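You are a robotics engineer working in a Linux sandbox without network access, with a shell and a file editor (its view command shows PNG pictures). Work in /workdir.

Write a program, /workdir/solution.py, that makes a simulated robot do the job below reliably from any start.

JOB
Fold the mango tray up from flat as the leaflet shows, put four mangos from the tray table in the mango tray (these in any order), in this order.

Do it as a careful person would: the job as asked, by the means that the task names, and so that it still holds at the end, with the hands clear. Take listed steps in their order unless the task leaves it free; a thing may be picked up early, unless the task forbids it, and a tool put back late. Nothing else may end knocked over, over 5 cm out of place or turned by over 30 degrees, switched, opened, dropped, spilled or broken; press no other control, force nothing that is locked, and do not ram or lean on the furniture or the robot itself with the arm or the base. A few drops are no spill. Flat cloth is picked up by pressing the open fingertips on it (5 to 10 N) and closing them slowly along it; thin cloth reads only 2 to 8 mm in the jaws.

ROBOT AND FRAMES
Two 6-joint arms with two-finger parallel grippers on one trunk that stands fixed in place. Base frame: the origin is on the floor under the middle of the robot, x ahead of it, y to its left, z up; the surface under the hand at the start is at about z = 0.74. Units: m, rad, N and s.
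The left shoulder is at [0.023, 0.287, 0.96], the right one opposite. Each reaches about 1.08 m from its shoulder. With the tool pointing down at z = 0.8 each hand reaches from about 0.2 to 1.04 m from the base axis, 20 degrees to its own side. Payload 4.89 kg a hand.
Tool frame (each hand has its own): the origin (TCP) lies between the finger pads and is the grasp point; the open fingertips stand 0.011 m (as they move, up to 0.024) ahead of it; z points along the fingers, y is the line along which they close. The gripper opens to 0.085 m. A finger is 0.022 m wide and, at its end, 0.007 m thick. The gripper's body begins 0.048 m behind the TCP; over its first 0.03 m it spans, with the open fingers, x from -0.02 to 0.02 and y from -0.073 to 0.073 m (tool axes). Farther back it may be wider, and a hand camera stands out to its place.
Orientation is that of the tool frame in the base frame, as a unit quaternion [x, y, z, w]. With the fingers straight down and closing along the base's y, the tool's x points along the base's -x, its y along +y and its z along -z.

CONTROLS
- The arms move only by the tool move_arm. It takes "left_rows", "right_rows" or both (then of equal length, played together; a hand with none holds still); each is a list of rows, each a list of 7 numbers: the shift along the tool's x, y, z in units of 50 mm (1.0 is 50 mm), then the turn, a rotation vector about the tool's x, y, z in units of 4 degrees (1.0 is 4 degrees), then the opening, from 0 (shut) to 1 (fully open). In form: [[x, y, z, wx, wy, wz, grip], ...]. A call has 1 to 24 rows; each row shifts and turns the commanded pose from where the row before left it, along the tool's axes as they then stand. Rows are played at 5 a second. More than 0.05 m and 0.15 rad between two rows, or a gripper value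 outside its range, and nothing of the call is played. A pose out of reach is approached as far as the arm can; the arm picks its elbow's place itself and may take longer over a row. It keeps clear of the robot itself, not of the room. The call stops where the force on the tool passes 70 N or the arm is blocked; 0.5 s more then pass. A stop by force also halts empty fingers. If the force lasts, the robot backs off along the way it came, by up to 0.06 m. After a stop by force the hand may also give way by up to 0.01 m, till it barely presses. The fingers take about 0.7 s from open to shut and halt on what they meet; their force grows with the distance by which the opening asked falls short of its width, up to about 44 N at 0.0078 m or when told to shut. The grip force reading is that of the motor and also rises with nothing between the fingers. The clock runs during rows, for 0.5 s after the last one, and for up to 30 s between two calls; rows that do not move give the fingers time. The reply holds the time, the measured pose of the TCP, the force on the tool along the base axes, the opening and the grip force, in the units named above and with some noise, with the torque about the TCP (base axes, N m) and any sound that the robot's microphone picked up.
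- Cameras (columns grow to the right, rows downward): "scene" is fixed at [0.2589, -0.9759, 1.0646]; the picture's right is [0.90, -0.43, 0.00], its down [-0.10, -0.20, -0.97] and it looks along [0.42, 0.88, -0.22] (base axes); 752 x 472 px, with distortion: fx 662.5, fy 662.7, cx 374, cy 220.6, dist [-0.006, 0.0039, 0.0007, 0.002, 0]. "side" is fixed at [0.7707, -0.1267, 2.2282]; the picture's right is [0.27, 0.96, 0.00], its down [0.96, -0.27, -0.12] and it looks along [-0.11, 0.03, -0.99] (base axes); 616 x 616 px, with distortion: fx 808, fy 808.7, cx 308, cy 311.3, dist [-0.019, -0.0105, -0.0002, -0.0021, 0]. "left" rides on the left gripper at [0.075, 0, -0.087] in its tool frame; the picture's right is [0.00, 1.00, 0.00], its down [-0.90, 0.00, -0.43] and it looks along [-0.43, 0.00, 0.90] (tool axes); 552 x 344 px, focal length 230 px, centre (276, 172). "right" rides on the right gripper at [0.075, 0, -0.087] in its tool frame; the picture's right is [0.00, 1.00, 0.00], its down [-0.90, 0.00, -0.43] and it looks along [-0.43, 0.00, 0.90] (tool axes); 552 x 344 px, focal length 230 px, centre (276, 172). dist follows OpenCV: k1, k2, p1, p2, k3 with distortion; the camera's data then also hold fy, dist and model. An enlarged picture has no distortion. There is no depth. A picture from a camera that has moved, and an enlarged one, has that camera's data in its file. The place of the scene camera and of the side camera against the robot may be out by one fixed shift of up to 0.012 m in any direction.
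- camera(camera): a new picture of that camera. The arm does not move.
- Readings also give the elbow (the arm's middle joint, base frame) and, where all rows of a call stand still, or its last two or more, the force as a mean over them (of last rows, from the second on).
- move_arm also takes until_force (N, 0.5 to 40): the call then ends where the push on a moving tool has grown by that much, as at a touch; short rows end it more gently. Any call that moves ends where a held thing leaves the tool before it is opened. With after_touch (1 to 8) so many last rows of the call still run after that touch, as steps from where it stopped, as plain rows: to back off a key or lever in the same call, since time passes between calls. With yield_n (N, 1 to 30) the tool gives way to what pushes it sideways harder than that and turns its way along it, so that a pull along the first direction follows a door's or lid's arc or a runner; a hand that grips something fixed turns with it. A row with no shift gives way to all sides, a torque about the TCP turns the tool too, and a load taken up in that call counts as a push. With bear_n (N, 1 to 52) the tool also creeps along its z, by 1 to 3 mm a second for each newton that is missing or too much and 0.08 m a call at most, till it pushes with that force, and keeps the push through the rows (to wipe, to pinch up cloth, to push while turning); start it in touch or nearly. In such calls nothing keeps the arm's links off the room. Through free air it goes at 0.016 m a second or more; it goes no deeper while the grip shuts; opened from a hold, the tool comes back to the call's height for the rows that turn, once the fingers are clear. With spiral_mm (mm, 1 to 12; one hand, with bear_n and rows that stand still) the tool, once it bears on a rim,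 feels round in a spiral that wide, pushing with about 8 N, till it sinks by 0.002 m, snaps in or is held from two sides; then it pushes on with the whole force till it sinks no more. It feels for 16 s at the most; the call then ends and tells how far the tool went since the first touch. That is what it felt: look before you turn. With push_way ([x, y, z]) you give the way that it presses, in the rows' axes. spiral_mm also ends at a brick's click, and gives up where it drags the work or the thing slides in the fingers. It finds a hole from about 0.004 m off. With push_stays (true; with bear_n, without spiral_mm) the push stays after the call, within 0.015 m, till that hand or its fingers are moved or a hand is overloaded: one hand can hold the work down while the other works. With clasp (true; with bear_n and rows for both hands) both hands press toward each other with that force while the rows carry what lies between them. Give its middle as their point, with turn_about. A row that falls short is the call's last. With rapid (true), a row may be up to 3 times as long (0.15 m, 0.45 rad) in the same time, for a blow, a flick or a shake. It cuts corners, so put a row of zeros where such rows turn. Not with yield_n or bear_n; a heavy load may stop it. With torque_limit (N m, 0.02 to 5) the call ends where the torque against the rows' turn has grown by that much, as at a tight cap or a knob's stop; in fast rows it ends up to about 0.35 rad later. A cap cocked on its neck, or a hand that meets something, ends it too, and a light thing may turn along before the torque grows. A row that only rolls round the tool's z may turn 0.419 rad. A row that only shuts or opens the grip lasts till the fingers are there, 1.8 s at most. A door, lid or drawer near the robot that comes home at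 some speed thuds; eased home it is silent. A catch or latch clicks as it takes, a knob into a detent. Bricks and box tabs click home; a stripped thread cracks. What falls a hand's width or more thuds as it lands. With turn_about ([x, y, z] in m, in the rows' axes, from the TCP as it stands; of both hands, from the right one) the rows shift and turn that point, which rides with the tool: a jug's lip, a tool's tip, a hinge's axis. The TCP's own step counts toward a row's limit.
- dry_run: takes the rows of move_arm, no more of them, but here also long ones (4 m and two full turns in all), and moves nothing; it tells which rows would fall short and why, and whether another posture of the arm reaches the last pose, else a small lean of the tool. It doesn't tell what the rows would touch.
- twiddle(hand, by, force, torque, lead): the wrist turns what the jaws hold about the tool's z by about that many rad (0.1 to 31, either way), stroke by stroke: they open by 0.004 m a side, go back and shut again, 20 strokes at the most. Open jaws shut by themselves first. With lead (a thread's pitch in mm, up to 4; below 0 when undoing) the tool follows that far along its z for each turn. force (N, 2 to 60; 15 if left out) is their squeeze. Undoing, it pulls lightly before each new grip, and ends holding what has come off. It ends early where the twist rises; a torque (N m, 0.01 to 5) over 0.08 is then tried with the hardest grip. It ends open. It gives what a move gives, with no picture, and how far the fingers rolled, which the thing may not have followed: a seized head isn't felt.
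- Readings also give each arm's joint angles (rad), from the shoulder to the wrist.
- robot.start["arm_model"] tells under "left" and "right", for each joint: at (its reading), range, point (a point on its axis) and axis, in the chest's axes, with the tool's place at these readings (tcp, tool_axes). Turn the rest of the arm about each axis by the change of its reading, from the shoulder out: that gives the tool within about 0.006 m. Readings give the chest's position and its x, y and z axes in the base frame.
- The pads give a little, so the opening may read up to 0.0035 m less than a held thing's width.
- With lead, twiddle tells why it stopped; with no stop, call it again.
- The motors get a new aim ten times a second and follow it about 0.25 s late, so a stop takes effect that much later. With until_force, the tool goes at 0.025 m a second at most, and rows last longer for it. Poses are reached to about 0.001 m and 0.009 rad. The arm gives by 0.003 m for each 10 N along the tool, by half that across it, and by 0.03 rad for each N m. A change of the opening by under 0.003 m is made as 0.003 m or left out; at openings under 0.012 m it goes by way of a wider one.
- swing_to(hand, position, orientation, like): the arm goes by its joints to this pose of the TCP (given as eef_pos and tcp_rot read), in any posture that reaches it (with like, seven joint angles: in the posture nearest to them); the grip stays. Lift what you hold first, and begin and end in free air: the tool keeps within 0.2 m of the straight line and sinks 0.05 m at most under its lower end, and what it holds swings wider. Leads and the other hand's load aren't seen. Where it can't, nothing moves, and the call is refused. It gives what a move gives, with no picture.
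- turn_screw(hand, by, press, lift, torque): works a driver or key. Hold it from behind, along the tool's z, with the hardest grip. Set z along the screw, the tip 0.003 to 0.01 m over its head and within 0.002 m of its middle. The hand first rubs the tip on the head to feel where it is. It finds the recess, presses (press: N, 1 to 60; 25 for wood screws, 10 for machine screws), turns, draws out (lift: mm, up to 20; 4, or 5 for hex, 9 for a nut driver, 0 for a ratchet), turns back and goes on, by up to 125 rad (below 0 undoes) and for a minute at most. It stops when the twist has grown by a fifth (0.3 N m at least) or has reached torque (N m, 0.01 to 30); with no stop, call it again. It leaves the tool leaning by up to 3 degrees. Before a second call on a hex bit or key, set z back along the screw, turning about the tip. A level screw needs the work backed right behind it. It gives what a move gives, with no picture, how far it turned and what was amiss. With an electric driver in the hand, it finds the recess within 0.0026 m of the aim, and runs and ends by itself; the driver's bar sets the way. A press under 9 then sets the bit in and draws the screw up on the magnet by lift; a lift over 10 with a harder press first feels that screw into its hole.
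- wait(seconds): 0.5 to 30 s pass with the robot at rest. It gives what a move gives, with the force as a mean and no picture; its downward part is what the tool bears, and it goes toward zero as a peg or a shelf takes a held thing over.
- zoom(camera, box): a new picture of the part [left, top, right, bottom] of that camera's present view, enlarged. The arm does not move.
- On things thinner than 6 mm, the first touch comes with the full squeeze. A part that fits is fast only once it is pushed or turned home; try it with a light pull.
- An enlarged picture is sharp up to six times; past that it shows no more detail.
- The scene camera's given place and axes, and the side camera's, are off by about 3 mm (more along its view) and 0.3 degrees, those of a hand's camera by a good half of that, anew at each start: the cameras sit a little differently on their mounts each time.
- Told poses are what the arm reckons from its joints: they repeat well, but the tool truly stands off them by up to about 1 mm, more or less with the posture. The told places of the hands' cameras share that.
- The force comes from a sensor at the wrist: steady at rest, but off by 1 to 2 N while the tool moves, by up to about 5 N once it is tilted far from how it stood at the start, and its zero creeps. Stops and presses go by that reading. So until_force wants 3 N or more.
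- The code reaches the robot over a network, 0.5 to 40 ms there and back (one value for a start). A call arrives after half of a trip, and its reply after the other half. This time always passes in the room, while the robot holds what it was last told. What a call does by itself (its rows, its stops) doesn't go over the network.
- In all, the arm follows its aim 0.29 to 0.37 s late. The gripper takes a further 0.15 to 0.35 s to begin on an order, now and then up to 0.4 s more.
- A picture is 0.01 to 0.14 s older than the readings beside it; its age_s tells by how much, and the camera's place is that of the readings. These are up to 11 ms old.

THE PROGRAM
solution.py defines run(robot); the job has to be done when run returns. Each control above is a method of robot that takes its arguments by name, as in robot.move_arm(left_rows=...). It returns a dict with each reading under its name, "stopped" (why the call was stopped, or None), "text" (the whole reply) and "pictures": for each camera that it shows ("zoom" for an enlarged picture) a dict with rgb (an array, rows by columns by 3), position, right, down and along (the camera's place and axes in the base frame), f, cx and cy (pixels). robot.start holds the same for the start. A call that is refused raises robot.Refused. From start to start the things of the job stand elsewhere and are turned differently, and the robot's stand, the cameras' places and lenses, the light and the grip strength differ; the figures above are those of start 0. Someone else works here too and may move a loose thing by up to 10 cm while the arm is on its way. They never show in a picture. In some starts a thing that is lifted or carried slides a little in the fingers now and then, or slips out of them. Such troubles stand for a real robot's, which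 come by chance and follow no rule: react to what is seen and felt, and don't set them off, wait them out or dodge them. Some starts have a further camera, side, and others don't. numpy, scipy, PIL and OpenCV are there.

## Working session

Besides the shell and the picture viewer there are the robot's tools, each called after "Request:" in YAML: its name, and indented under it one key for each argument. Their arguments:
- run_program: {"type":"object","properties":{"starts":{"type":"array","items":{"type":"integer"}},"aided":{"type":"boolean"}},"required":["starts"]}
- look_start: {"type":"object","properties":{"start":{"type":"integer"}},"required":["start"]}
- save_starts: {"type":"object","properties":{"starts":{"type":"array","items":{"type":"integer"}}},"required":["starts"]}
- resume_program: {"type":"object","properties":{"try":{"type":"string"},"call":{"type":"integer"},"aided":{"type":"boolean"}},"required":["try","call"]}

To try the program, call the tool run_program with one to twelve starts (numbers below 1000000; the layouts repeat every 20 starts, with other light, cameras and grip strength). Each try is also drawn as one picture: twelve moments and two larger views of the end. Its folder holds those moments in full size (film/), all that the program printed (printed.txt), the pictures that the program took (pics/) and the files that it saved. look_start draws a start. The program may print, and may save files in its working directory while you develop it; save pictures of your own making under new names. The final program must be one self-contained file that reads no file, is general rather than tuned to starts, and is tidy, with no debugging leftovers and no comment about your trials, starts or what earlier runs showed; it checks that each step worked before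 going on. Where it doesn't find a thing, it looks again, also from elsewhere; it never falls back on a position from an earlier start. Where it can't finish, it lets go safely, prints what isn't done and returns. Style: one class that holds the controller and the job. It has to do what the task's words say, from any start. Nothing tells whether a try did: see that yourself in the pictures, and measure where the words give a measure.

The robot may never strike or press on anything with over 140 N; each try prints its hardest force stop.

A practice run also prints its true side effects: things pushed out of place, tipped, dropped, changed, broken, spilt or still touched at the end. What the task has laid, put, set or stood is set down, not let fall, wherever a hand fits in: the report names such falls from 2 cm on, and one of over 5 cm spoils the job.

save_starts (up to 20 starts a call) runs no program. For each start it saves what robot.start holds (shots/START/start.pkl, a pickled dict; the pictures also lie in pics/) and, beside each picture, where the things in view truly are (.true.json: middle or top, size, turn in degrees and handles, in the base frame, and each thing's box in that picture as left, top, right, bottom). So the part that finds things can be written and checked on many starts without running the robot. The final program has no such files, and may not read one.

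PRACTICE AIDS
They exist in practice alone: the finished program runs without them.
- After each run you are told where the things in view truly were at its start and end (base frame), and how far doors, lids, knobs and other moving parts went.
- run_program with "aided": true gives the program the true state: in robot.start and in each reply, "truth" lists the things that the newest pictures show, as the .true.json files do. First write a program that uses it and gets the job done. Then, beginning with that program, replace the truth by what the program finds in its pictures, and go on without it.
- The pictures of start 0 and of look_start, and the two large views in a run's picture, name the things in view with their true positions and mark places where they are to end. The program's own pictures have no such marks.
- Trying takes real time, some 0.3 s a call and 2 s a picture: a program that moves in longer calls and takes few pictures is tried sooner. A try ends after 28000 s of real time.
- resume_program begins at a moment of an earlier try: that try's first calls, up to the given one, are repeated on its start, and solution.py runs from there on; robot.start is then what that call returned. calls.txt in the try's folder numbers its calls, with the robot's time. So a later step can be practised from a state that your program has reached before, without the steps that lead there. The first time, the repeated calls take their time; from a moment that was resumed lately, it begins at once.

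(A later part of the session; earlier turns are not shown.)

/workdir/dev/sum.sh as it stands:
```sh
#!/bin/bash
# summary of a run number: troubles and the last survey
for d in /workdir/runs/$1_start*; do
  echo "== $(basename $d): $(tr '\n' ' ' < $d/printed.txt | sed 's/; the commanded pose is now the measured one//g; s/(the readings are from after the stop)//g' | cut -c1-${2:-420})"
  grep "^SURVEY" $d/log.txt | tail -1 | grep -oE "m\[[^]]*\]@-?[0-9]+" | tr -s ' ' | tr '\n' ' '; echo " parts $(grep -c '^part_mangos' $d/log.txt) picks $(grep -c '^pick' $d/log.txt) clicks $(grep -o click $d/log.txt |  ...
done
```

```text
truly, at the end (base frame, m): mango tray middle [0.679, -0.112, 0.741], turned 88.0 degrees; mango middle [0.67, -0.221, 0.769], turned -2.0 degrees; mango tray inside top [0.675, -0.111, 0.743], turned 88.0 degrees; mango middle [0.681, -0.003, 0.769], turned 0.0 degrees; mango middle [0.676, -0.161, 0.769], turned -4.0 degrees; mango middle [0.678, -0.082, 0.768], turned -3.0 degrees; mango tray left wall top middle [0.673, -0.257, 0.811], turned to 85.1 degrees (shut 90.0, open 0.0); mango tray right wall top middle [0.685, 0.034, 0.811], turned to 86.9 degrees (shut 90.0, open 0.0); mango tray left outer wall middle [0.673, -0.26, 0.776], turned to 89.6 degrees (shut 90.0, open 0.0); mango tray right back ear middle [0.643, 0.035, 0.775], turned to 89.6 degrees (shut 90.0, open 0.0); mango tray left back ear middle [0.631, -0.255, 0.775], turned to 89.6 degrees (shut 90.0, open 0.0); mango tray left inner wall middle [0.673, -0.253, 0.777], turned to 94.3 degrees (shut 90.0, open 0.0); mango tray right outer wall middle [0.685, 0.037, 0.776], turned to 89.6 degrees (shut 90.0, open 0.0); mango tray right inner wall middle [0.685, 0.03, 0.777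], turned to 92.5 degrees (shut 90.0, open 0.0); mango tray left front ear middle [0.715, -0.258, 0.775], turned to 89.6 degrees (shut 90.0, open 0.0); mango tray right front ear middle [0.727, 0.032, 0.775], turned to 89.6 degrees (shut 90.0, open 0.0)
truly, parts that move: mango tray left back ear turns from 90 (shut) to 0 (open) degrees: 0.1 at the start, -74.8 to 90.1 on the way, 89.6 at the end; mango tray left wall top turns from 90 (shut) to 0 (open) degrees: 0 at the start, -0.3 to 86.4 on the way, 85.1 at the end; mango tray left outer wall turns from 90 (shut) to 0 (open) degrees: 0 at the start, -0.3 to 90.4 on the way, 89.6 at the end; mango tray left inner wall turns from 90 (shut) to 0 (open) degrees: 0 at the start, 0 to 138.2 on the way, 94.3 at the end; mango tray right back ear turns from 90 (shut) to 0 (open) degrees: 0 at the start, -74.8 to 90 on the way, 89.6 at the end; mango tray back wall turns from 90 (shut) to 0 (open) degrees: 0 at the start, 0 to 161.3 on the way, 89.2 at the end; mango tray right inner wall turns from 90 (shut) to 0 (open) degrees: 0 at the start, 0 to 125 on the way, 92.5 at the end; mango tray right wall top turns from 90 (shut) to 0 (open) degrees: 0 at the start, -0.4 to 88.3 on the way, 86.9 at the end
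The tray is folded and holds four mangos.
t=418 real 762

start 149: the program ran to its end; ended at 418 s after 260 calls; force stops 0; side effects: none; picture: runs/042_start149/film.png
truly, at the start (base frame, m): mango tray middle [0.613, 0.007, 0.741], turned -65.0 degrees; mango middle [0.607, -0.433, 0.765], turned 3.0 degrees; mango tray inside top [0.616, 0.009, 0.743], turned -65.0 degrees; mango middle [0.701, 0.311, 0.765], turned -17.0 degrees; mango middle [0.831, -0.351, 0.765], turned -30.0 degrees; mango middle [0.545, 0.372, 0.765], turned -5.0 degrees; mango tray left back ear middle [0.634, 0.217, 0.741], turned to 0.0 degrees (shut 90.0, open 0.0); mango tray right inner wall middle [0.724, -0.226, 0.741], turned to 0.0 degrees (shut 90.0, open 0.0); mango tray right wall top middle [0.708, -0.192, 0.741], turned to 0.0 degrees (shut 90.0, open 0.0); mango tray right front ear middle [0.591, -0.202, 0.741], turned to 0.0 degrees (shut 90.0, open 0.0); mango tray left outer wall middle [0.534, 0.172, 0.741], turned to 0.0 degrees (shut 90.0, open 0.0); mango tray left wall top middle [0.518, 0.207, 0.741], turned to 0.0 degrees (shut 90.0, open 0.0); mango tray right outer wall middle [0.691, -0.158, 0.741], turned to 0.0 degrees (shut 90.0, open 0.0); mango tray back wall middle [0.713, 0.055, 0.741], turned to 0.0 degrees (shut 90.0, open 0.0); mango tray left inner wall middle [0.501, 0.24, 0.741], turned to 0.0 degrees (shut 90.0, open 0.0); mango tray right back ear middle [0.789, -0.108, 0.741], turned to 0.0 degrees (shut 90.0, open 0.0)
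truly, at the end (base frame, m): mango tray middle [0.616, 0.008, 0.741], turned -62.0 degrees; mango middle [0.562, 0.101, 0.768], turned 34.0 degrees; mango tray inside top [0.62, 0.009, 0.743], turned -62.0 degrees; mango middle [0.668, -0.09, 0.769], turned 30.0 degrees; mango middle [0.595, 0.054, 0.769], turned 27.0 degrees; mango middle [0.628, -0.026, 0.768], turned 29.0 degrees; mango tray left wall top middle [0.549, 0.136, 0.811], turned to 88.8 degrees (shut 90.0, open 0.0); mango tray right wall top middle [0.684, -0.121, 0.811], turned to 85.7 degrees (shut 90.0, open 0.0); mango tray left back ear middle [0.586, 0.156, 0.775], turned to 89.6 degrees (shut 90.0, open 0.0); mango tray left outer wall middle [0.547, 0.139, 0.776], turned to 89.6 degrees (shut 90.0, open 0.0); mango tray left inner wall middle [0.551, 0.133, 0.777], turned to 90.6 degrees (shut 90.0, open 0.0); mango tray right front ear middle [0.647, -0.14, 0.775], turned to 89.6 degrees (shut 90.0, open 0.0); mango tray left front ear middle [0.512, 0.117, 0.775], turned to 89.6 degrees (shut 90.0, open 0.0); mango tray right inner wall middle [0.682, -0.118, 0.777], turned to 93.7 degrees (shut 90.0, open 0.0); mango tray right outer wall middle [0.685, -0.124, 0.776], turned to 89.6 degrees (shut 90.0, open 0.0); mango tray front wall middle [0.548, -0.028, 0.776], turned to 89.3 degrees (shut 90.0, open 0.0)
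truly, parts that move: mango tray left back ear turns from 90 (shut) to 0 (open) degrees: 0 at the start, -78.7 to 90 on the way, 89.6 at the end; mango tray right inner wall turns from 90 (shut) to 0 (open) degrees: 0 at the start, 0 to 138.1 on the way, 93.7 at the end; mango tray right wall top turns from 90 (shut) to 0 (open) degrees: 0 at the start, -0.4 to 87.8 on the way, 85.7 at the end; mango tray right front ear turns from 90 (shut) to 0 (open) degrees: 0 at the start, -78.8 to 90.1 on the way, 89.6 at the end; mango tray left outer wall turns from 90 (shut) to 0 (open) degrees: 0 at the start, 0 to 90.4 on the way, 89.6 at the end; mango tray left wall top turns from 90 (shut) to 0 (open) degrees: 0 at the start, -0.3 to 90.4 on the way, 88.8 at the end; mango tray right outer wall turns from 90 (shut) to 0 (open) degrees: 0 at the start, -0.2 to 90.4 on the way, 89.6 at the end; mango tray back wall turns from 90 (shut) to 0 (open) degrees: 0 at the start, 0 to 161.7 on the way, 89.3 at the end
The tray is folded and holds four mangos.
t=418 real 754

start 170: the program ran to its end; ended at 626 s after 378 calls; force stops 0; side effects: none; picture: runs/042_start170/film.png
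truly, at the start (base frame, m): mango tray middle [0.569, -0.137, 0.741], turned 100.0 degrees; mango middle [0.611, -0.489, 0.765], turned -31.0 degrees; mango tray inside top [0.565, -0.138, 0.743], turned 100.0 degrees; mango middle [0.754, 0.158, 0.765], turned 22.0 degrees; mango middle [0.438, -0.476, 0.765], turned 1.0 degrees; mango middle [0.437, 0.297, 0.765], turned -17.0 degrees; mango tray left back ear middle [0.491, -0.333, 0.741], turned to 0.0 degrees (shut 90.0, open 0.0); mango tray left wall top middle [0.606, -0.355, 0.741], turned to 0.0 degrees (shut 90.0, open 0.0); mango tray left outer wall middle [0.599, -0.317, 0.741], turned to 0.0 degrees (shut 90.0, open 0.0); mango tray left inner wall middle [0.612, -0.391, 0.741], turned to 0.0 degrees (shut 90.0, open 0.0); mango tray back wall middle [0.459, -0.155, 0.741], turned to 0.0 degrees (shut 90.0, open 0.0); mango tray left front ear middle [0.707, -0.296, 0.741], turned to 0.0 degrees (shut 90.0, open 0.0); mango tray right wall top middle [0.532, 0.081, 0.741], turned to 0.0 degrees (shut 90.0, open 0.0); mango tray right outer wall middle [0.538, 0.044, 0.741], turned to 0.0 degrees (shut 90.0, open 0.0); mango tray right inner wall middle [0.526, 0.118, 0.741], turned to 0.0 degrees (shut 90.0, open 0.0); mango tray right front ear middle [0.647, 0.059, 0.741], turned to 0.0 degrees (shut 90.0, open 0.0)
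truly, at the end (base frame, m): mango tray middle [0.571, -0.139, 0.741], turned 102.0 degrees; mango middle [0.582, -0.188, 0.769], turned 11.0 degrees; mango tray inside top [0.567, -0.14, 0.743], turned 102.0 degrees; mango middle [0.546, -0.032, 0.769], turned 12.0 degrees; mango middle [0.591, -0.248, 0.769], turned 12.0 degrees; mango middle [0.565, -0.112, 0.768], turned 12.0 degrees; mango tray right wall top middle [0.541, 0.003, 0.811], turned to 87.0 degrees (shut 90.0, open 0.0); mango tray left wall top middle [0.601, -0.281, 0.811], turned to 86.5 degrees (shut 90.0, open 0.0); mango tray right outer wall middle [0.541, 0.007, 0.776], turned to 89.6 degrees (shut 90.0, open 0.0); mango tray right inner wall middle [0.542, 0.0, 0.777], turned to 92.4 degrees (shut 90.0, open 0.0); mango tray left back ear middle [0.56, -0.289, 0.775], turned to 89.6 degrees (shut 90.0, open 0.0); mango tray right front ear middle [0.582, 0.012, 0.775], turned to 89.6 degrees (shut 90.0, open 0.0); mango tray right back ear middle [0.5, -0.005, 0.775], turned to 89.6 degrees (shut 90.0, open 0.0); mango tray left outer wall middle [0.602, -0.284, 0.776], turned to 89.6 degrees (shut 90.0, open 0.0); mango tray left inner wall middle [0.6, -0.277, 0.777], turned to 92.9 degrees (shut 90.0, open 0.0); mango tray left front ear middle [0.642, -0.272, 0.775], turned to 89.6 degrees (shut 90.0, open 0.0)
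truly, parts that move: mango tray left back ear turns from 90 (shut) to 0 (open) degrees: 0 at the start, -76.5 to 90.1 on the way, 89.6 at the end; mango tray left wall top turns from 90 (shut) to 0 (open) degrees: 0 at the start, -0.3 to 87.6 on the way, 86.5 at the end; mango tray left outer wall turns from 90 (shut) to 0 (open) degrees: 0 at the start, -0.6 to 90.4 on the way, 89.6 at the end; mango tray left inner wall turns from 90 (shut) to 0 (open) degrees: 0 at the start, 0 to 136.1 on the way, 92.9 at the end; mango tray back wall turns from 90 (shut) to 0 (open) degrees: 0 at the start, 0 to 161.3 on the way, 89.3 at the end; mango tray left front ear turns from 90 (shut) to 0 (open) degrees: 0 at the start, -78.6 to 90.1 on the way, 89.6 at the end; mango tray right wall top turns from 90 (shut) to 0 (open) degrees: 0 at the start, -0.3 to 88.8 on the way, 87 at the end; mango tray right outer wall turns from 90 (shut) to 0 (open) degrees: 0 at the start, 0 to 90.4 on the way, 89.6 at the end
Packing a mango: a mango is not where it was.
Packing a mango: stopped in row 1 (right hand): the force on the tool changed by as much as was asked; the commanded pose now lies on the row's line, as far along as the tool got.
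The tray is folded and holds four mangos.
t=626 real 1096

start 192: the program ran to its end; ended at 431 s after 272 calls; force stops 0; side effects: none; picture: runs/042_start192/film.png
truly, at the start (base frame, m): mango tray middle [0.698, 0.149, 0.741], turned -80.0 degrees; mango middle [0.8, 0.519, 0.765], turned -15.0 degrees; mango tray inside top [0.702, 0.15, 0.743], turned -80.0 degrees; mango middle [0.588, 0.483, 0.765], turned -7.0 degrees; mango middle [0.865, -0.222, 0.765], turned -7.0 degrees; mango middle [0.646, -0.316, 0.765], turned 19.0 degrees; mango tray right front ear middle [0.623, -0.047, 0.741], turned to 0.0 degrees (shut 90.0, open 0.0); mango tray right wall top middle [0.738, -0.068, 0.741], turned to 0.0 degrees (shut 90.0, open 0.0); mango tray right inner wall middle [0.745, -0.105, 0.741], turned to 0.0 degrees (shut 90.0, open 0.0); mango tray right outer wall middle [0.731, -0.031, 0.741], turned to 0.0 degrees (shut 90.0, open 0.0); mango tray left inner wall middle [0.652, 0.403, 0.741], turned to 0.0 degrees (shut 90.0, open 0.0); mango tray left wall top middle [0.659, 0.367, 0.741], turned to 0.0 degrees (shut 90.0, open 0.0); mango tray left outer wall middle [0.666, 0.329, 0.741], turned to 0.0 degrees (shut 90.0, open 0.0); mango tray right back ear middle [0.839, -0.008, 0.741], turned to 0.0 degrees (shut 90.0, open 0.0); mango tray front wall middle [0.589, 0.129, 0.741], turned to 0.0 degrees (shut 90.0, open 0.0); mango tray left back ear middle [0.774, 0.346, 0.741], turned to 0.0 degrees (shut 90.0, open 0.0)
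truly, at the end (base frame, m): mango tray middle [0.702, 0.153, 0.741], turned -80.0 degrees; mango middle [0.693, 0.2, 0.769], turned 13.0 degrees; mango tray inside top [0.706, 0.154, 0.743], turned -80.0 degrees; mango middle [0.683, 0.26, 0.769], turned 12.0 degrees; mango middle [0.719, 0.045, 0.769], turned 8.0 degrees; mango middle [0.704, 0.118, 0.768], turned 11.0 degrees; mango tray left wall top middle [0.677, 0.296, 0.811], turned to 87.8 degrees (shut 90.0, open 0.0); mango tray right wall top middle [0.727, 0.01, 0.811], turned to 86.6 degrees (shut 90.0, open 0.0); mango tray right front ear middle [0.686, 0.003, 0.775], turned to 89.6 degrees (shut 90.0, open 0.0); mango tray left outer wall middle [0.677, 0.299, 0.776], turned to 89.6 degrees (shut 90.0, open 0.0); mango tray left inner wall middle [0.678, 0.292, 0.777], turned to 91.6 degrees (shut 90.0, open 0.0); mango tray left front ear middle [0.636, 0.289, 0.775], turned to 89.6 degrees (shut 90.0, open 0.0); mango tray left back ear middle [0.719, 0.303, 0.775], turned to 89.6 degrees (shut 90.0, open 0.0); mango tray right outer wall middle [0.728, 0.007, 0.776], turned to 89.6 degrees (shut 90.0, open 0.0); mango tray right inner wall middle [0.727, 0.014, 0.777], turned to 92.8 degrees (shut 90.0, open 0.0); mango tray right back ear middle [0.769, 0.017, 0.775], turned to 89.6 degrees (shut 90.0, open 0.0)
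truly, parts that move: mango tray right front ear turns from 90 (shut) to 0 (open) degrees: 0 at the start, -75.5 to 90.1 on the way, 89.6 at the end; mango tray right wall top turns from 90 (shut) to 0 (open) degrees: 0 at the start, -0.2 to 88.5 on the way, 86.6 at the end; mango tray right inner wall turns from 90 (shut) to 0 (open) degrees: 0 at the start, 0 to 136 on the way, 92.8 at the end; mango tray right outer wall turns from 90 (shut) to 0 (open) degrees: 0 at the start, 0 to 90.4 on the way, 89.6 at the end; mango tray left inner wall turns from 90 (shut) to 0 (open) degrees: 0 at the start, 0 to 125.1 on the way, 91.6 at the end; mango tray left wall top turns from 90 (shut) to 0 (open) degrees: 0 at the start, -0.4 to 89.5 on the way, 87.8 at the end; mango tray left outer wall turns from 90 (shut) to 0 (open) degrees: 0 at the start, 0 to 90.4 on the way, 89.6 at the end; mango tray right back ear turns from 90 (shut) to 0 (open) degrees: 0 at the start, -78.4 to 90.1 on the way, 89.6 at the end
The tray is folded and holds four mangos.
t=431 real 753

start 214: the program ran to its end; ended at 311 s after 214 calls; force stops 1, the hardest at 70 N; side effects: none; picture: runs/042_start214/film.png
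truly, at the start (base frame, m): mango tray middle [0.6, 0.027, 0.741], turned -84.0 degrees; mango middle [0.454, 0.426, 0.765], turned 23.0 degrees; mango tray inside top [0.604, 0.028, 0.743], turned -84.0 degrees; mango middle [0.601, -0.351, 0.765], turned 23.0 degrees; mango middle [0.447, -0.307, 0.765], turned -4.0 degrees; mango middle [0.697, 0.3, 0.765], turned -10.0 degrees; mango tray right inner wall middle [0.625, -0.23, 0.741], turned to 0.0 degrees (shut 90.0, open 0.0); mango tray right wall top middle [0.622, -0.192, 0.741], turned to 0.0 degrees (shut 90.0, open 0.0); mango tray left inner wall middle [0.574, 0.284, 0.741], turned to 0.0 degrees (shut 90.0, open 0.0); mango tray left back ear middle [0.691, 0.217, 0.741], turned to 0.0 degrees (shut 90.0, open 0.0); mango tray right outer wall middle [0.618, -0.155, 0.741], turned to 0.0 degrees (shut 90.0, open 0.0); mango tray left wall top middle [0.578, 0.247, 0.741], turned to 0.0 degrees (shut 90.0, open 0.0); mango tray right back ear middle [0.727, -0.141, 0.741], turned to 0.0 degrees (shut 90.0, open 0.0); mango tray left outer wall middle [0.581, 0.209, 0.741], turned to 0.0 degrees (shut 90.0, open 0.0); mango tray right front ear middle [0.508, -0.163, 0.741], turned to 0.0 degrees (shut 90.0, open 0.0); mango tray left front ear middle [0.473, 0.195, 0.741], turned to 0.0 degrees (shut 90.0, open 0.0)
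truly, at the end (base frame, m): mango tray middle [0.597, 0.028, 0.741], turned -83.0 degrees; mango middle [0.725, 0.322, 0.765], turned -8.0 degrees; mango tray inside top [0.601, 0.029, 0.743], turned -83.0 degrees; mango middle [0.601, -0.351, 0.765], turned 23.0 degrees; mango middle [0.447, -0.307, 0.765], turned -4.0 degrees; mango middle [0.454, 0.426, 0.765], turned 23.0 degrees; mango tray right front ear middle [0.563, -0.125, 0.784], turned to 86.3 degrees (shut 90.0, open 0.0); mango tray left front ear middle [0.525, 0.165, 0.784], turned to 89.8 degrees (shut 90.0, open 0.0); mango tray left back ear middle [0.623, 0.179, 0.778], turned to 87.8 degrees (shut 90.0, open 0.0); mango tray right back ear middle [0.661, -0.112, 0.778], turned to 85.8 degrees (shut 90.0, open 0.0); mango tray left outer wall middle [0.573, 0.21, 0.742], turned to 0.1 degrees (shut 90.0, open 0.0); mango tray left wall top middle [0.568, 0.247, 0.742], turned to -0.0 degrees (shut 90.0, open 0.0); mango tray left inner wall middle [0.564, 0.284, 0.742], turned to -0.0 degrees (shut 90.0, open 0.0); mango tray right outer wall middle [0.621, -0.153, 0.742], turned to 0.0 degrees (shut 90.0, open 0.0); mango tray right wall top middle [0.626, -0.191, 0.742], turned to 0.2 degrees (shut 90.0, open 0.0); mango tray right inner wall middle [0.631, -0.228, 0.742], turned to 0.2 degrees (shut 90.0, open 0.0)
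truly, parts that move: mango tray right inner wall turns from 90 (shut) to 0 (open) degrees: 0 at the start, 0 to 0.2 on the way, 0.2 at the end; mango tray right wall top turns from 90 (shut) to 0 (open) degrees: 0 at the start, 0 to 0.2 on the way, 0.2 at the end; mango tray left inner wall turns from 90 (shut) to 0 (open) degrees: 0 at the start, 0 to 0 on the way, -0 at the end; mango tray left back ear turns from 90 (shut) to 0 (open) degrees: 0 at the start, -78.5 to 87.9 on the way, 87.8 at the end; mango tray right outer wall turns from 90 (shut) to 0 (open) degrees: 0 at the start, 0 to 0 on the way, 0 at the end; mango tray left wall top turns from 90 (shut) to 0 (open) degrees: 0 at the start, 0 to 0 on the way, -0 at the end; mango tray right back ear turns from 90 (shut) to 0 (open) degrees: 0 at the start, -78.5 to 86 on the way, 85.8 at the end; mango tray left outer wall turns from 90 (shut) to 0 (open) degrees: 0 at the start, 0 to 0.1 on the way, 0.1 at the end
Folding the left ears: stopped in row 6 (right hand): the force on the tool passed its limit at 70 N (the readings are from after the stop); the commanded pose is now the measured one.
Folding the left ears: the tray is not where it was.
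Folding the left ears: the tray is not where it was.
Folding the left end wall: the tray is not where it was.
Folding the left end wall: the tray is not where it was.
Folding the left end wall: the tray is not where it was.
Folding the left end wall: the tray is not where it was.
Folding the left end wall: the tray is not where it was.
Giving up, the tray is not folded and the mangos are not packed: the left end wall could not be folded.
t=311 real 581

start 236: the program ran to its end; ended at 445 s after 277 calls; force stops 0; side effects: none; picture: runs/042_start236/film.png
truly, at the start (base frame, m): mango tray middle [0.587, -0.048, 0.741], turned -85.0 degrees; mango middle [0.525, 0.259, 0.765], turned -5.0 degrees; mango tray inside top [0.591, -0.048, 0.743], turned -85.0 degrees; mango middle [0.729, -0.432, 0.765], turned -42.0 degrees; mango middle [0.751, 0.351, 0.765], turned 21.0 degrees; mango middle [0.522, -0.429, 0.765], turned -21.0 degrees; mango tray left inner wall middle [0.565, 0.209, 0.741], turned to 0.0 degrees (shut 90.0, open 0.0); mango tray left wall top middle [0.568, 0.172, 0.741], turned to 0.0 degrees (shut 90.0, open 0.0); mango tray left outer wall middle [0.572, 0.134, 0.741], turned to 0.0 degrees (shut 90.0, open 0.0); mango tray left front ear middle [0.463, 0.122, 0.741], turned to 0.0 degrees (shut 90.0, open 0.0); mango tray right inner wall middle [0.61, -0.305, 0.741], turned to 0.0 degrees (shut 90.0, open 0.0); mango tray right wall top middle [0.607, -0.268, 0.741], turned to 0.0 degrees (shut 90.0, open 0.0); mango tray right back ear middle [0.712, -0.218, 0.741], turned to 0.0 degrees (shut 90.0, open 0.0); mango tray right outer wall middle [0.603, -0.231, 0.741], turned to 0.0 degrees (shut 90.0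, open 0.0); mango tray left back ear middle [0.681, 0.14, 0.741], turned to 0.0 degrees (shut 90.0, open 0.0); mango tray right front ear middle [0.494, -0.237, 0.741], turned to 0.0 degrees (shut 90.0, open 0.0)
truly, at the end (base frame, m): mango tray middle [0.595, -0.047, 0.741], turned -86.0 degrees; mango middle [0.589, 0.062, 0.769], turned 3.0 degrees; mango tray inside top [0.599, -0.047, 0.743], turned -86.0 degrees; mango middle [0.6, -0.157, 0.769], turned 2.0 degrees; mango middle [0.599, -0.097, 0.769], turned 3.0 degrees; mango middle [0.591, -0.016, 0.768], turned 3.0 degrees; mango tray left wall top middle [0.586, 0.098, 0.81], turned to 90.6 degrees (shut 90.0, open 0.0); mango tray right wall top middle [0.604, -0.192, 0.81], turned to 90.5 degrees (shut 90.0, open 0.0); mango tray right front ear middle [0.562, -0.195, 0.775], turned to 89.6 degrees (shut 90.0, open 0.0); mango tray left outer wall middle [0.586, 0.101, 0.776], turned to 89.6 degrees (shut 90.0, open 0.0); mango tray right outer wall middle [0.604, -0.196, 0.776], turned to 89.6 degrees (shut 90.0, open 0.0); mango tray left inner wall middle [0.586, 0.094, 0.776], turned to 88.8 degrees (shut 90.0, open 0.0); mango tray left front ear middle [0.544, 0.095, 0.775], turned to 89.6 degrees (shut 90.0, open 0.0); mango tray right inner wall middle [0.604, -0.189, 0.776], turned to 89.0 degrees (shut 90.0, open 0.0); mango tray left back ear middle [0.628, 0.1, 0.775], turned to 89.6 degrees (shut 90.0, open 0.0); mango tray right back ear middle [0.646, -0.19, 0.775], turned to 89.6 degrees (shut 90.0, open 0.0)
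truly, parts that move: mango tray left inner wall turns from 90 (shut) to 0 (open) degrees: 0 at the start, 0 to 125 on the way, 88.8 at the end; mango tray left wall top turns from 90 (shut) to 0 (open) degrees: 0 at the start, -0.2 to 92.7 on the way, 90.6 at the end; mango tray left outer wall turns from 90 (shut) to 0 (open) degrees: 0 at the start, 0 to 90.4 on the way, 89.6 at the end; mango tray left front ear turns from 90 (shut) to 0 (open) degrees: 0 at the start, -76.3 to 90 on the way, 89.6 at the end; mango tray right inner wall turns from 90 (shut) to 0 (open) degrees: 0 at the start, -0.1 to 137.4 on the way, 89 at the end; mango tray right wall top turns from 90 (shut) to 0 (open) degrees: 0 at the start, -0.5 to 91.6 on the way, 90.5 at the end; mango tray right back ear turns from 90 (shut) to 0 (open) degrees: 0 at the start, -78 to 90.1 on the way, 89.6 at the end; mango tray right outer wall turns from 90 (shut) to 0 (open) degrees: 0 at the start, -0.3 to 90.4 on the way, 89.6 at the end
The tray is folded and holds four mangos.
t=445 real 760

start 259: the program ran to its end; ended at 455 s after 300 calls; force stops 0; side effects: none; picture: runs/042_start259/film.png
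truly, at the start (base frame, m): mango tray middle [0.712, 0.093, 0.741], turned -113.0 degrees; mango middle [0.793, -0.2, 0.765], turned -3.0 degrees; mango tray inside top [0.716, 0.092, 0.743], turned -113.0 degrees; mango middle [0.773, 0.478, 0.765], turned 32.0 degrees; mango middle [0.63, -0.304, 0.765], turned 16.0 degrees; mango middle [0.592, 0.393, 0.765], turned -3.0 degrees; mango tray right inner wall middle [0.612, -0.145, 0.741], turned to 0.0 degrees (shut 90.0, open 0.0); mango tray right front ear middle [0.541, -0.03, 0.741], turned to 0.0 degrees (shut 90.0, open 0.0); mango tray right wall top middle [0.627, -0.11, 0.741], turned to 0.0 degrees (shut 90.0, open 0.0); mango tray right outer wall middle [0.641, -0.076, 0.741], turned to 0.0 degrees (shut 90.0, open 0.0); mango tray right back ear middle [0.744, -0.115, 0.741], turned to 0.0 degrees (shut 90.0, open 0.0); mango tray left front ear middle [0.68, 0.302, 0.741], turned to 0.0 degrees (shut 90.0, open 0.0); mango tray front wall middle [0.61, 0.136, 0.741], turned to 0.0 degrees (shut 90.0, open 0.0); mango tray left inner wall middle [0.812, 0.331, 0.741], turned to 0.0 degrees (shut 90.0, open 0.0); mango tray left wall top middle [0.797, 0.297, 0.741], turned to 0.0 degrees (shut 90.0, open 0.0); mango tray back wall middle [0.815, 0.05, 0.741], turned to 0.0 degrees (shut 90.0, open 0.0)
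truly, at the end (base frame, m): mango tray middle [0.72, 0.096, 0.741], turned -113.0 degrees; mango middle [0.676, -0.006, 0.769], turned -21.0 degrees; mango tray inside top [0.723, 0.094, 0.743], turned -113.0 degrees; mango middle [0.76, 0.196, 0.769], turned -18.0 degrees; mango middle [0.736, 0.142, 0.769], turned -22.0 degrees; mango middle [0.702, 0.062, 0.769], turned -20.0 degrees; mango tray right wall top middle [0.663, -0.038, 0.811], turned to 87.9 degrees (shut 90.0, open 0.0); mango tray left wall top middle [0.776, 0.229, 0.811], turned to 89.5 degrees (shut 90.0, open 0.0); mango tray right back ear middle [0.701, -0.054, 0.775], turned to 89.6 degrees (shut 90.0, open 0.0); mango tray right outer wall middle [0.661, -0.041, 0.776], turned to 89.6 degrees (shut 90.0, open 0.0); mango tray right inner wall middle [0.664, -0.035, 0.777], turned to 91.5 degrees (shut 90.0, open 0.0); mango tray left front ear middle [0.738, 0.246, 0.775], turned to 89.6 degrees (shut 90.0, open 0.0); mango tray left outer wall middle [0.778, 0.232, 0.776], turned to 89.6 degrees (shut 90.0, open 0.0); mango tray left inner wall middle [0.775, 0.226, 0.777], turned to 90.5 degrees (shut 90.0, open 0.0); mango tray left back ear middle [0.815, 0.213, 0.775], turned to 89.6 degrees (shut 90.0, open 0.0); mango tray front wall middle [0.649, 0.126, 0.776], turned to 89.3 degrees (shut 90.0, open 0.0)
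truly, parts that move: mango tray right inner wall turns from 90 (shut) to 0 (open) degrees: 0 at the start, 0 to 137.7 on the way, 91.5 at the end; mango tray right front ear turns from 90 (shut) to 0 (open) degrees: 0 at the start, -78.8 to 90.1 on the way, 89.6 at the end; mango tray right wall top turns from 90 (shut) to 0 (open) degrees: 0 at the start, -0.4 to 90.2 on the way, 87.9 at the end; mango tray right outer wall turns from 90 (shut) to 0 (open) degrees: 0 at the start, 0 to 90.4 on the way, 89.6 at the end; mango tray right back ear turns from 90 (shut) to 0 (open) degrees: 0 at the start, -78.8 to 90.1 on the way, 89.6 at the end; mango tray left front ear turns from 90 (shut) to 0 (open) degrees: 0 at the start, -78.8 to 90 on the way, 89.6 at the end; mango tray front wall turns from 90 (shut) to 0 (open) degrees: 0 at the start, 0 to 162.1 on the way, 89.3 at the end; mango tray left inner wall turns from 90 (shut) to 0 (open) degrees: 0 at the start, 0 to 135.8 on the way, 90.5 at the end
Folding the front wall: the wall was not under the finger.
The tray is folded and holds four mangos.
t=455 real 864
```

```bash
cd /workdir && dev/sum.sh 042
```

```text
== 042_start107: The tray is folded and holds four mangos. t=401 real 690 
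m[ -9 -108 29]@-2 m[ -1 111 29]@1 m[ -4 -33 28]@0 m[-5 51 29]@3  parts 1 picks 4 clicks 4
== 042_start128: The tray is folded and holds four mangos. t=418 real 762 
m[ -11 -110 29]@1 m[ -8 -50 29]@-1 m[-10 29 28]@-0 m[-11 108 29]@3  parts 1 picks 5 clicks 4
== 042_start149: The tray is folded and holds four mangos. t=418 real 754 
m[ -1 -109 29]@2 m[ -6 -34 28]@1 m[ -6 110 28]@6 m[ 1 53 29]@-1  parts 1 picks 4 clicks 4
== 042_start170: Packing a mango: a mango is not where it was. Packing a mango: stopped in row 1 (right hand): the force on the tool changed by as much as was asked; the commanded pose now lies on the row's line, as far along as the tool got. The tray is folded and holds four mangos. t=626 real 1096 
m[ -5 -110 29]@1 m[ -2 -49 29]@-0 m[ -8 111 29]@1 m[-5 29 28]@1  parts 2 picks 6 clicks 4
== 042_start192: The tray is folded and holds four mangos. t=431 real 753 
m[ -6 -108 29]@-1 m[ -6 110 29]@3 m[ -9 -33 28]@2 m[-6 49 29]@4  parts 1 picks 5 clicks 4
== 042_start21: Folding the right end wall: stopped in row 4 (left hand): the force on the tool passed its limit at 70 N . The tray is folded and holds four mangos. t=408 real 697 
m[ -9 -110 29]@-1 m[ -3 -31 28]@1 m[ -7 107 28]@7 m[-2 50 29]@2  parts 1 picks 4 clicks 4
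== 042_start214: Folding the left ears: stopped in row 6 (right hand): the force on the tool passed its limit at 70 N . Folding the left ears: the tray is not where it was. Folding the left ears: the tray is not where it was. Folding the left end wall: the tray is not where it was. Folding the left end wall: the tray is not where it was. Folding the left end wall: the tray is not where it was. Folding the left end wall: the tray is n
m[ -45 -376 25]@15 m[-192 -312 25]@-12 m[-89 414 25]@15 m[166 275 25]@-16  parts 0 picks 1 clicks 0
== 042_start236: The tray is folded and holds four mangos. t=445 real 760 
m[ -6 -112 29]@-2 m[ -2 107 29]@-1 m[ -3 -53 29]@-1 m[-6 29 28]@-1  parts 1 picks 5 clicks 4
== 042_start259: Folding the front wall: the wall was not under the finger. The tray is folded and holds four mangos. t=455 real 864 
m[ -3 -108 29]@3 m[ -6 -35 29]@4 m[ -7 111 29]@6 m[-7 51 29]@2  parts 1 picks 5 clicks 4
== 042_start43: The tray is folded and holds four mangos. t=397 real 698 
m[ -6 -110 29]@-1 m[ -7 109 29]@4 m[-10 -33 28]@1 m[-7 50 29]@3  parts 1 picks 4 clicks 4
== 042_start64: The tray is folded and holds four mangos. t=431 real 742 
m[ 1 -110 29]@3 m[ -3 109 28]@6 m[ -4 -32 28]@2 m[ 0 51 28]@1  parts 1 picks 5 clicks 4
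== 042_start86: The tray is folded and holds four mangos. t=423 real 804 
m[ -8 -109 29]@-2 m[ -8 110 29]@2 m[-12 -33 28]@1 m[-6 49 29]@3  parts 1 picks 5 clicks 4
```

```bash
cd /workdir && cp dev/job.py dev/job_v3.py; grep -n -A22 "^square_walls" runs/042_start214/log.txt | cut -c1-210 | head -24; grep -n "SURVEY\|  fit \|confirm" runs/042_start214/log.txt | sed -n '28,60p' | cut -c1-150
```

```text
146:square_walls #95 t159 left 1
147-  #96 t160 move_ n4 L[112  90  54] F[0 0 0] g0.0/28 r[ -1 -45   2] F[-6 -1 24] g0.0/28 
148-  #97 t163 move_ n9 L[112  90  54] F[0 1 0] g0.0/29 r[ -1 -45   2] F[-5 -1 24] g0.0/28 
149-  #98 t163 move_ n1 L[117  91  95] F[0 0 0] g0.0/28 r[ -1 -45   2] F[-5 -1 24] g0.0/28 
150-  #99 t165 move_ n6 L[-111   91   55] F[0 0 0] g0.0/29 r[ -1 -45   2] F[-6 -2 25] g0.0/28 
151-  #100 t168 move_ n9 L[-110   90   55] F[ 1  0 -1] g0.0/28 r[  0 -45   2] F[-4 -2 24] g0.0/28 
152-  #101 t168 move_ n1 L[-115   90   94] F[ 0  0 -1] g0.0/29 r[  0 -45   2] F[-4 -1 24] g0.0/28 
153-withdraw #101 t168
154-  #102 t170 move_ n3 L[-115   91  149] F[0 0 0] g0.0/28 r[  0 -45   2] F[-4 -2 24] g0.0/28 
155-  #103 t171 move_ n5 l[-114   90  149] F[1 0 0] g0.0/29 R[ -1 -45 151] F[ 0  0 -1] g0.0/30 
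156-  #104 t173 move_ n6 L[-19 203 296] F[0 0 0] g0.0/28 R[ -60 -195  297] F[ 0  1 -1] g0.0/29 
157-  look #106 ()
158-  fit True misfit 0.095 origin [602.3  26.5 740. ] yaw 5.4
159-  fit True misfit 0.037 origin [602.3  26.4 740. ] yaw 5.4
160-  fit True misfit 0.068 origin [602.3  26.4 740. ] yaw 5.4
161-  fit True misfit 0.051 origin [602.   26.5 740. ] yaw 5.5
162-  fit True misfit 0.006 origin [602.3  26.4 740. ] yaw 5.3
163-  fit True misfit 0.006 origin [602.2  26.4 740. ] yaw 5.4
164-SURVEY #106 t173 stage 4 lbe=84 lfe=84 liw=-0 low=0 lwt=-0 m[ -36 -376   25]@18 m[-110  412   25]@18 m[-186 -317   25]@-9 m[150 283  25]@-13 rbe=86 rfe=86 riw=0 row=0 rwt=0 tray[-1  2  1] yaw0.7 tilt0
165-   mangos [-181 -319]@-16 s0.95 c53 [-107  411]@17 s0.99 c86 [ -35 -376]@14 s0.97 c17 [156 281]@-10 s1.05 c22
166-make_room #106 t173
167-fold_ears #106 t173 1 4
168-hold_floor #106 t173 right (0.0, -0.045) -10 (None, None, 25) left (0.0, 0.2, 0)
--
123:  fit True misfit 0.052 origin [601.8  26.6 740. ] yaw 5.5
124:  fit True misfit 0.030 origin [601.4  27.3 740. ] yaw 5.6
125:  fit True misfit 0.006 origin [601.8  26.9 740. ] yaw 5.6
126:  fit True misfit 0.005 origin [601.4  27.2 740. ] yaw 5.6
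127:SURVEY #82 t130 stage 5 lbe=-37 lfe=-36 liw=-0 low=0 lwt=-0 m[ -37 -376   25]@17 m[-108  411   25]@17 m[-186 -318   25]@-10 m[152 281  25]@-14 rbe
134:  fit True misfit 0.006 origin [600.4  28.5 740. ] yaw 5.6
135:  confirm bw=83 fw=83 lbe=-37 lfe=-36 liw=-0 low=0 lwt=-0 m[ -36 -378   25]@17 m[-107  410   25]@17 m[-185 -319   25]@-10 m[153 280  25]@-14 rbe=8
158:  fit True misfit 0.095 origin [602.3  26.5 740. ] yaw 5.4
159:  fit True misfit 0.037 origin [602.3  26.4 740. ] yaw 5.4
160:  fit True misfit 0.068 origin [602.3  26.4 740. ] yaw 5.4
161:  fit True misfit 0.051 origin [602.   26.5 740. ] yaw 5.5
162:  fit True misfit 0.006 origin [602.3  26.4 740. ] yaw 5.3
163:  fit True misfit 0.006 origin [602.2  26.4 740. ] yaw 5.4
164:SURVEY #106 t173 stage 4 lbe=84 lfe=84 liw=-0 low=0 lwt=-0 m[ -36 -376   25]@18 m[-110  412   25]@18 m[-186 -317   25]@-9 m[150 283  25]@-13 rbe=8
171:  fit True misfit 0.061 origin [596.   27.6 740. ] yaw 5.2
172:  confirm bw=84 fw=82 lbe=84 lfe=84 liw=-0 low=0 lwt=-0 m[ -29 -377   25]@18 m[-105  410   25]@18 m[-179 -320   25]@-9 m[155 282  25]@-13 rbe=86 r
195:  fit True misfit 0.094 origin [600.9  27.  740. ] yaw 6.1
196:  fit True misfit 0.034 origin [601.1  26.9 740. ] yaw 6.2
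197:  fit True misfit 0.068 origin [600.9  27.  740. ] yaw 6.1
198:  fit True misfit 0.049 origin [600.6  26.8 740. ] yaw 6.2
199:  fit True misfit 0.004 origin [601.1  26.8 740. ] yaw 6.1
200:  fit True misfit 0.004 origin [601.1  26.8 740. ] yaw 6.2
201:SURVEY #130 t217 stage 4 lbe=86 lfe=87 liw=-0 low=0 lwt=-0 m[ -40 -376   25]@17 m[-104  413   25]@17 m[-189 -315   25]@-10 m[155 280  25]@-14 rbe=
208:  fit True misfit 0.064 origin [594.8  27.7 740. ] yaw 6.1
209:  confirm bw=84 fw=82 lbe=86 lfe=87 liw=-0 low=0 lwt=-0 m[ -34 -377   25]@17 m[-183 -317   25]@-10 m[-97 411  25]@17 m[161 279  25]@-14 rbe=86 rfe
231:  fit False misfit 0.216 origin [597.2  27.1 740. ] yaw 7.3
232:  fit True misfit 0.173 origin [596.7  26.8 740. ] yaw 7.4
233:  fit True misfit 0.188 origin [597.1  26.9 740. ] yaw 7.4
234:  fit True misfit 0.180 origin [596.2  26.8 740. ] yaw 7.6
235:  fit True misfit 0.144 origin [596.9  26.7 740. ] yaw 7.4
236:  fit True misfit 0.143 origin [596.7  26.7 740. ] yaw 7.5
237:SURVEY #151 t253 stage 4 lbe=88 lfe=90 liw=-0 low=0 lwt=-0 m[ -45 -375   25]@16 m[-192 -312   25]@-11 m[-90 414  25]@16 m[165 276  25]@-15 rbe=86 
244:  fit False misfit 0.313 origin [581.7  26.3 740. ] yaw 6.6
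```

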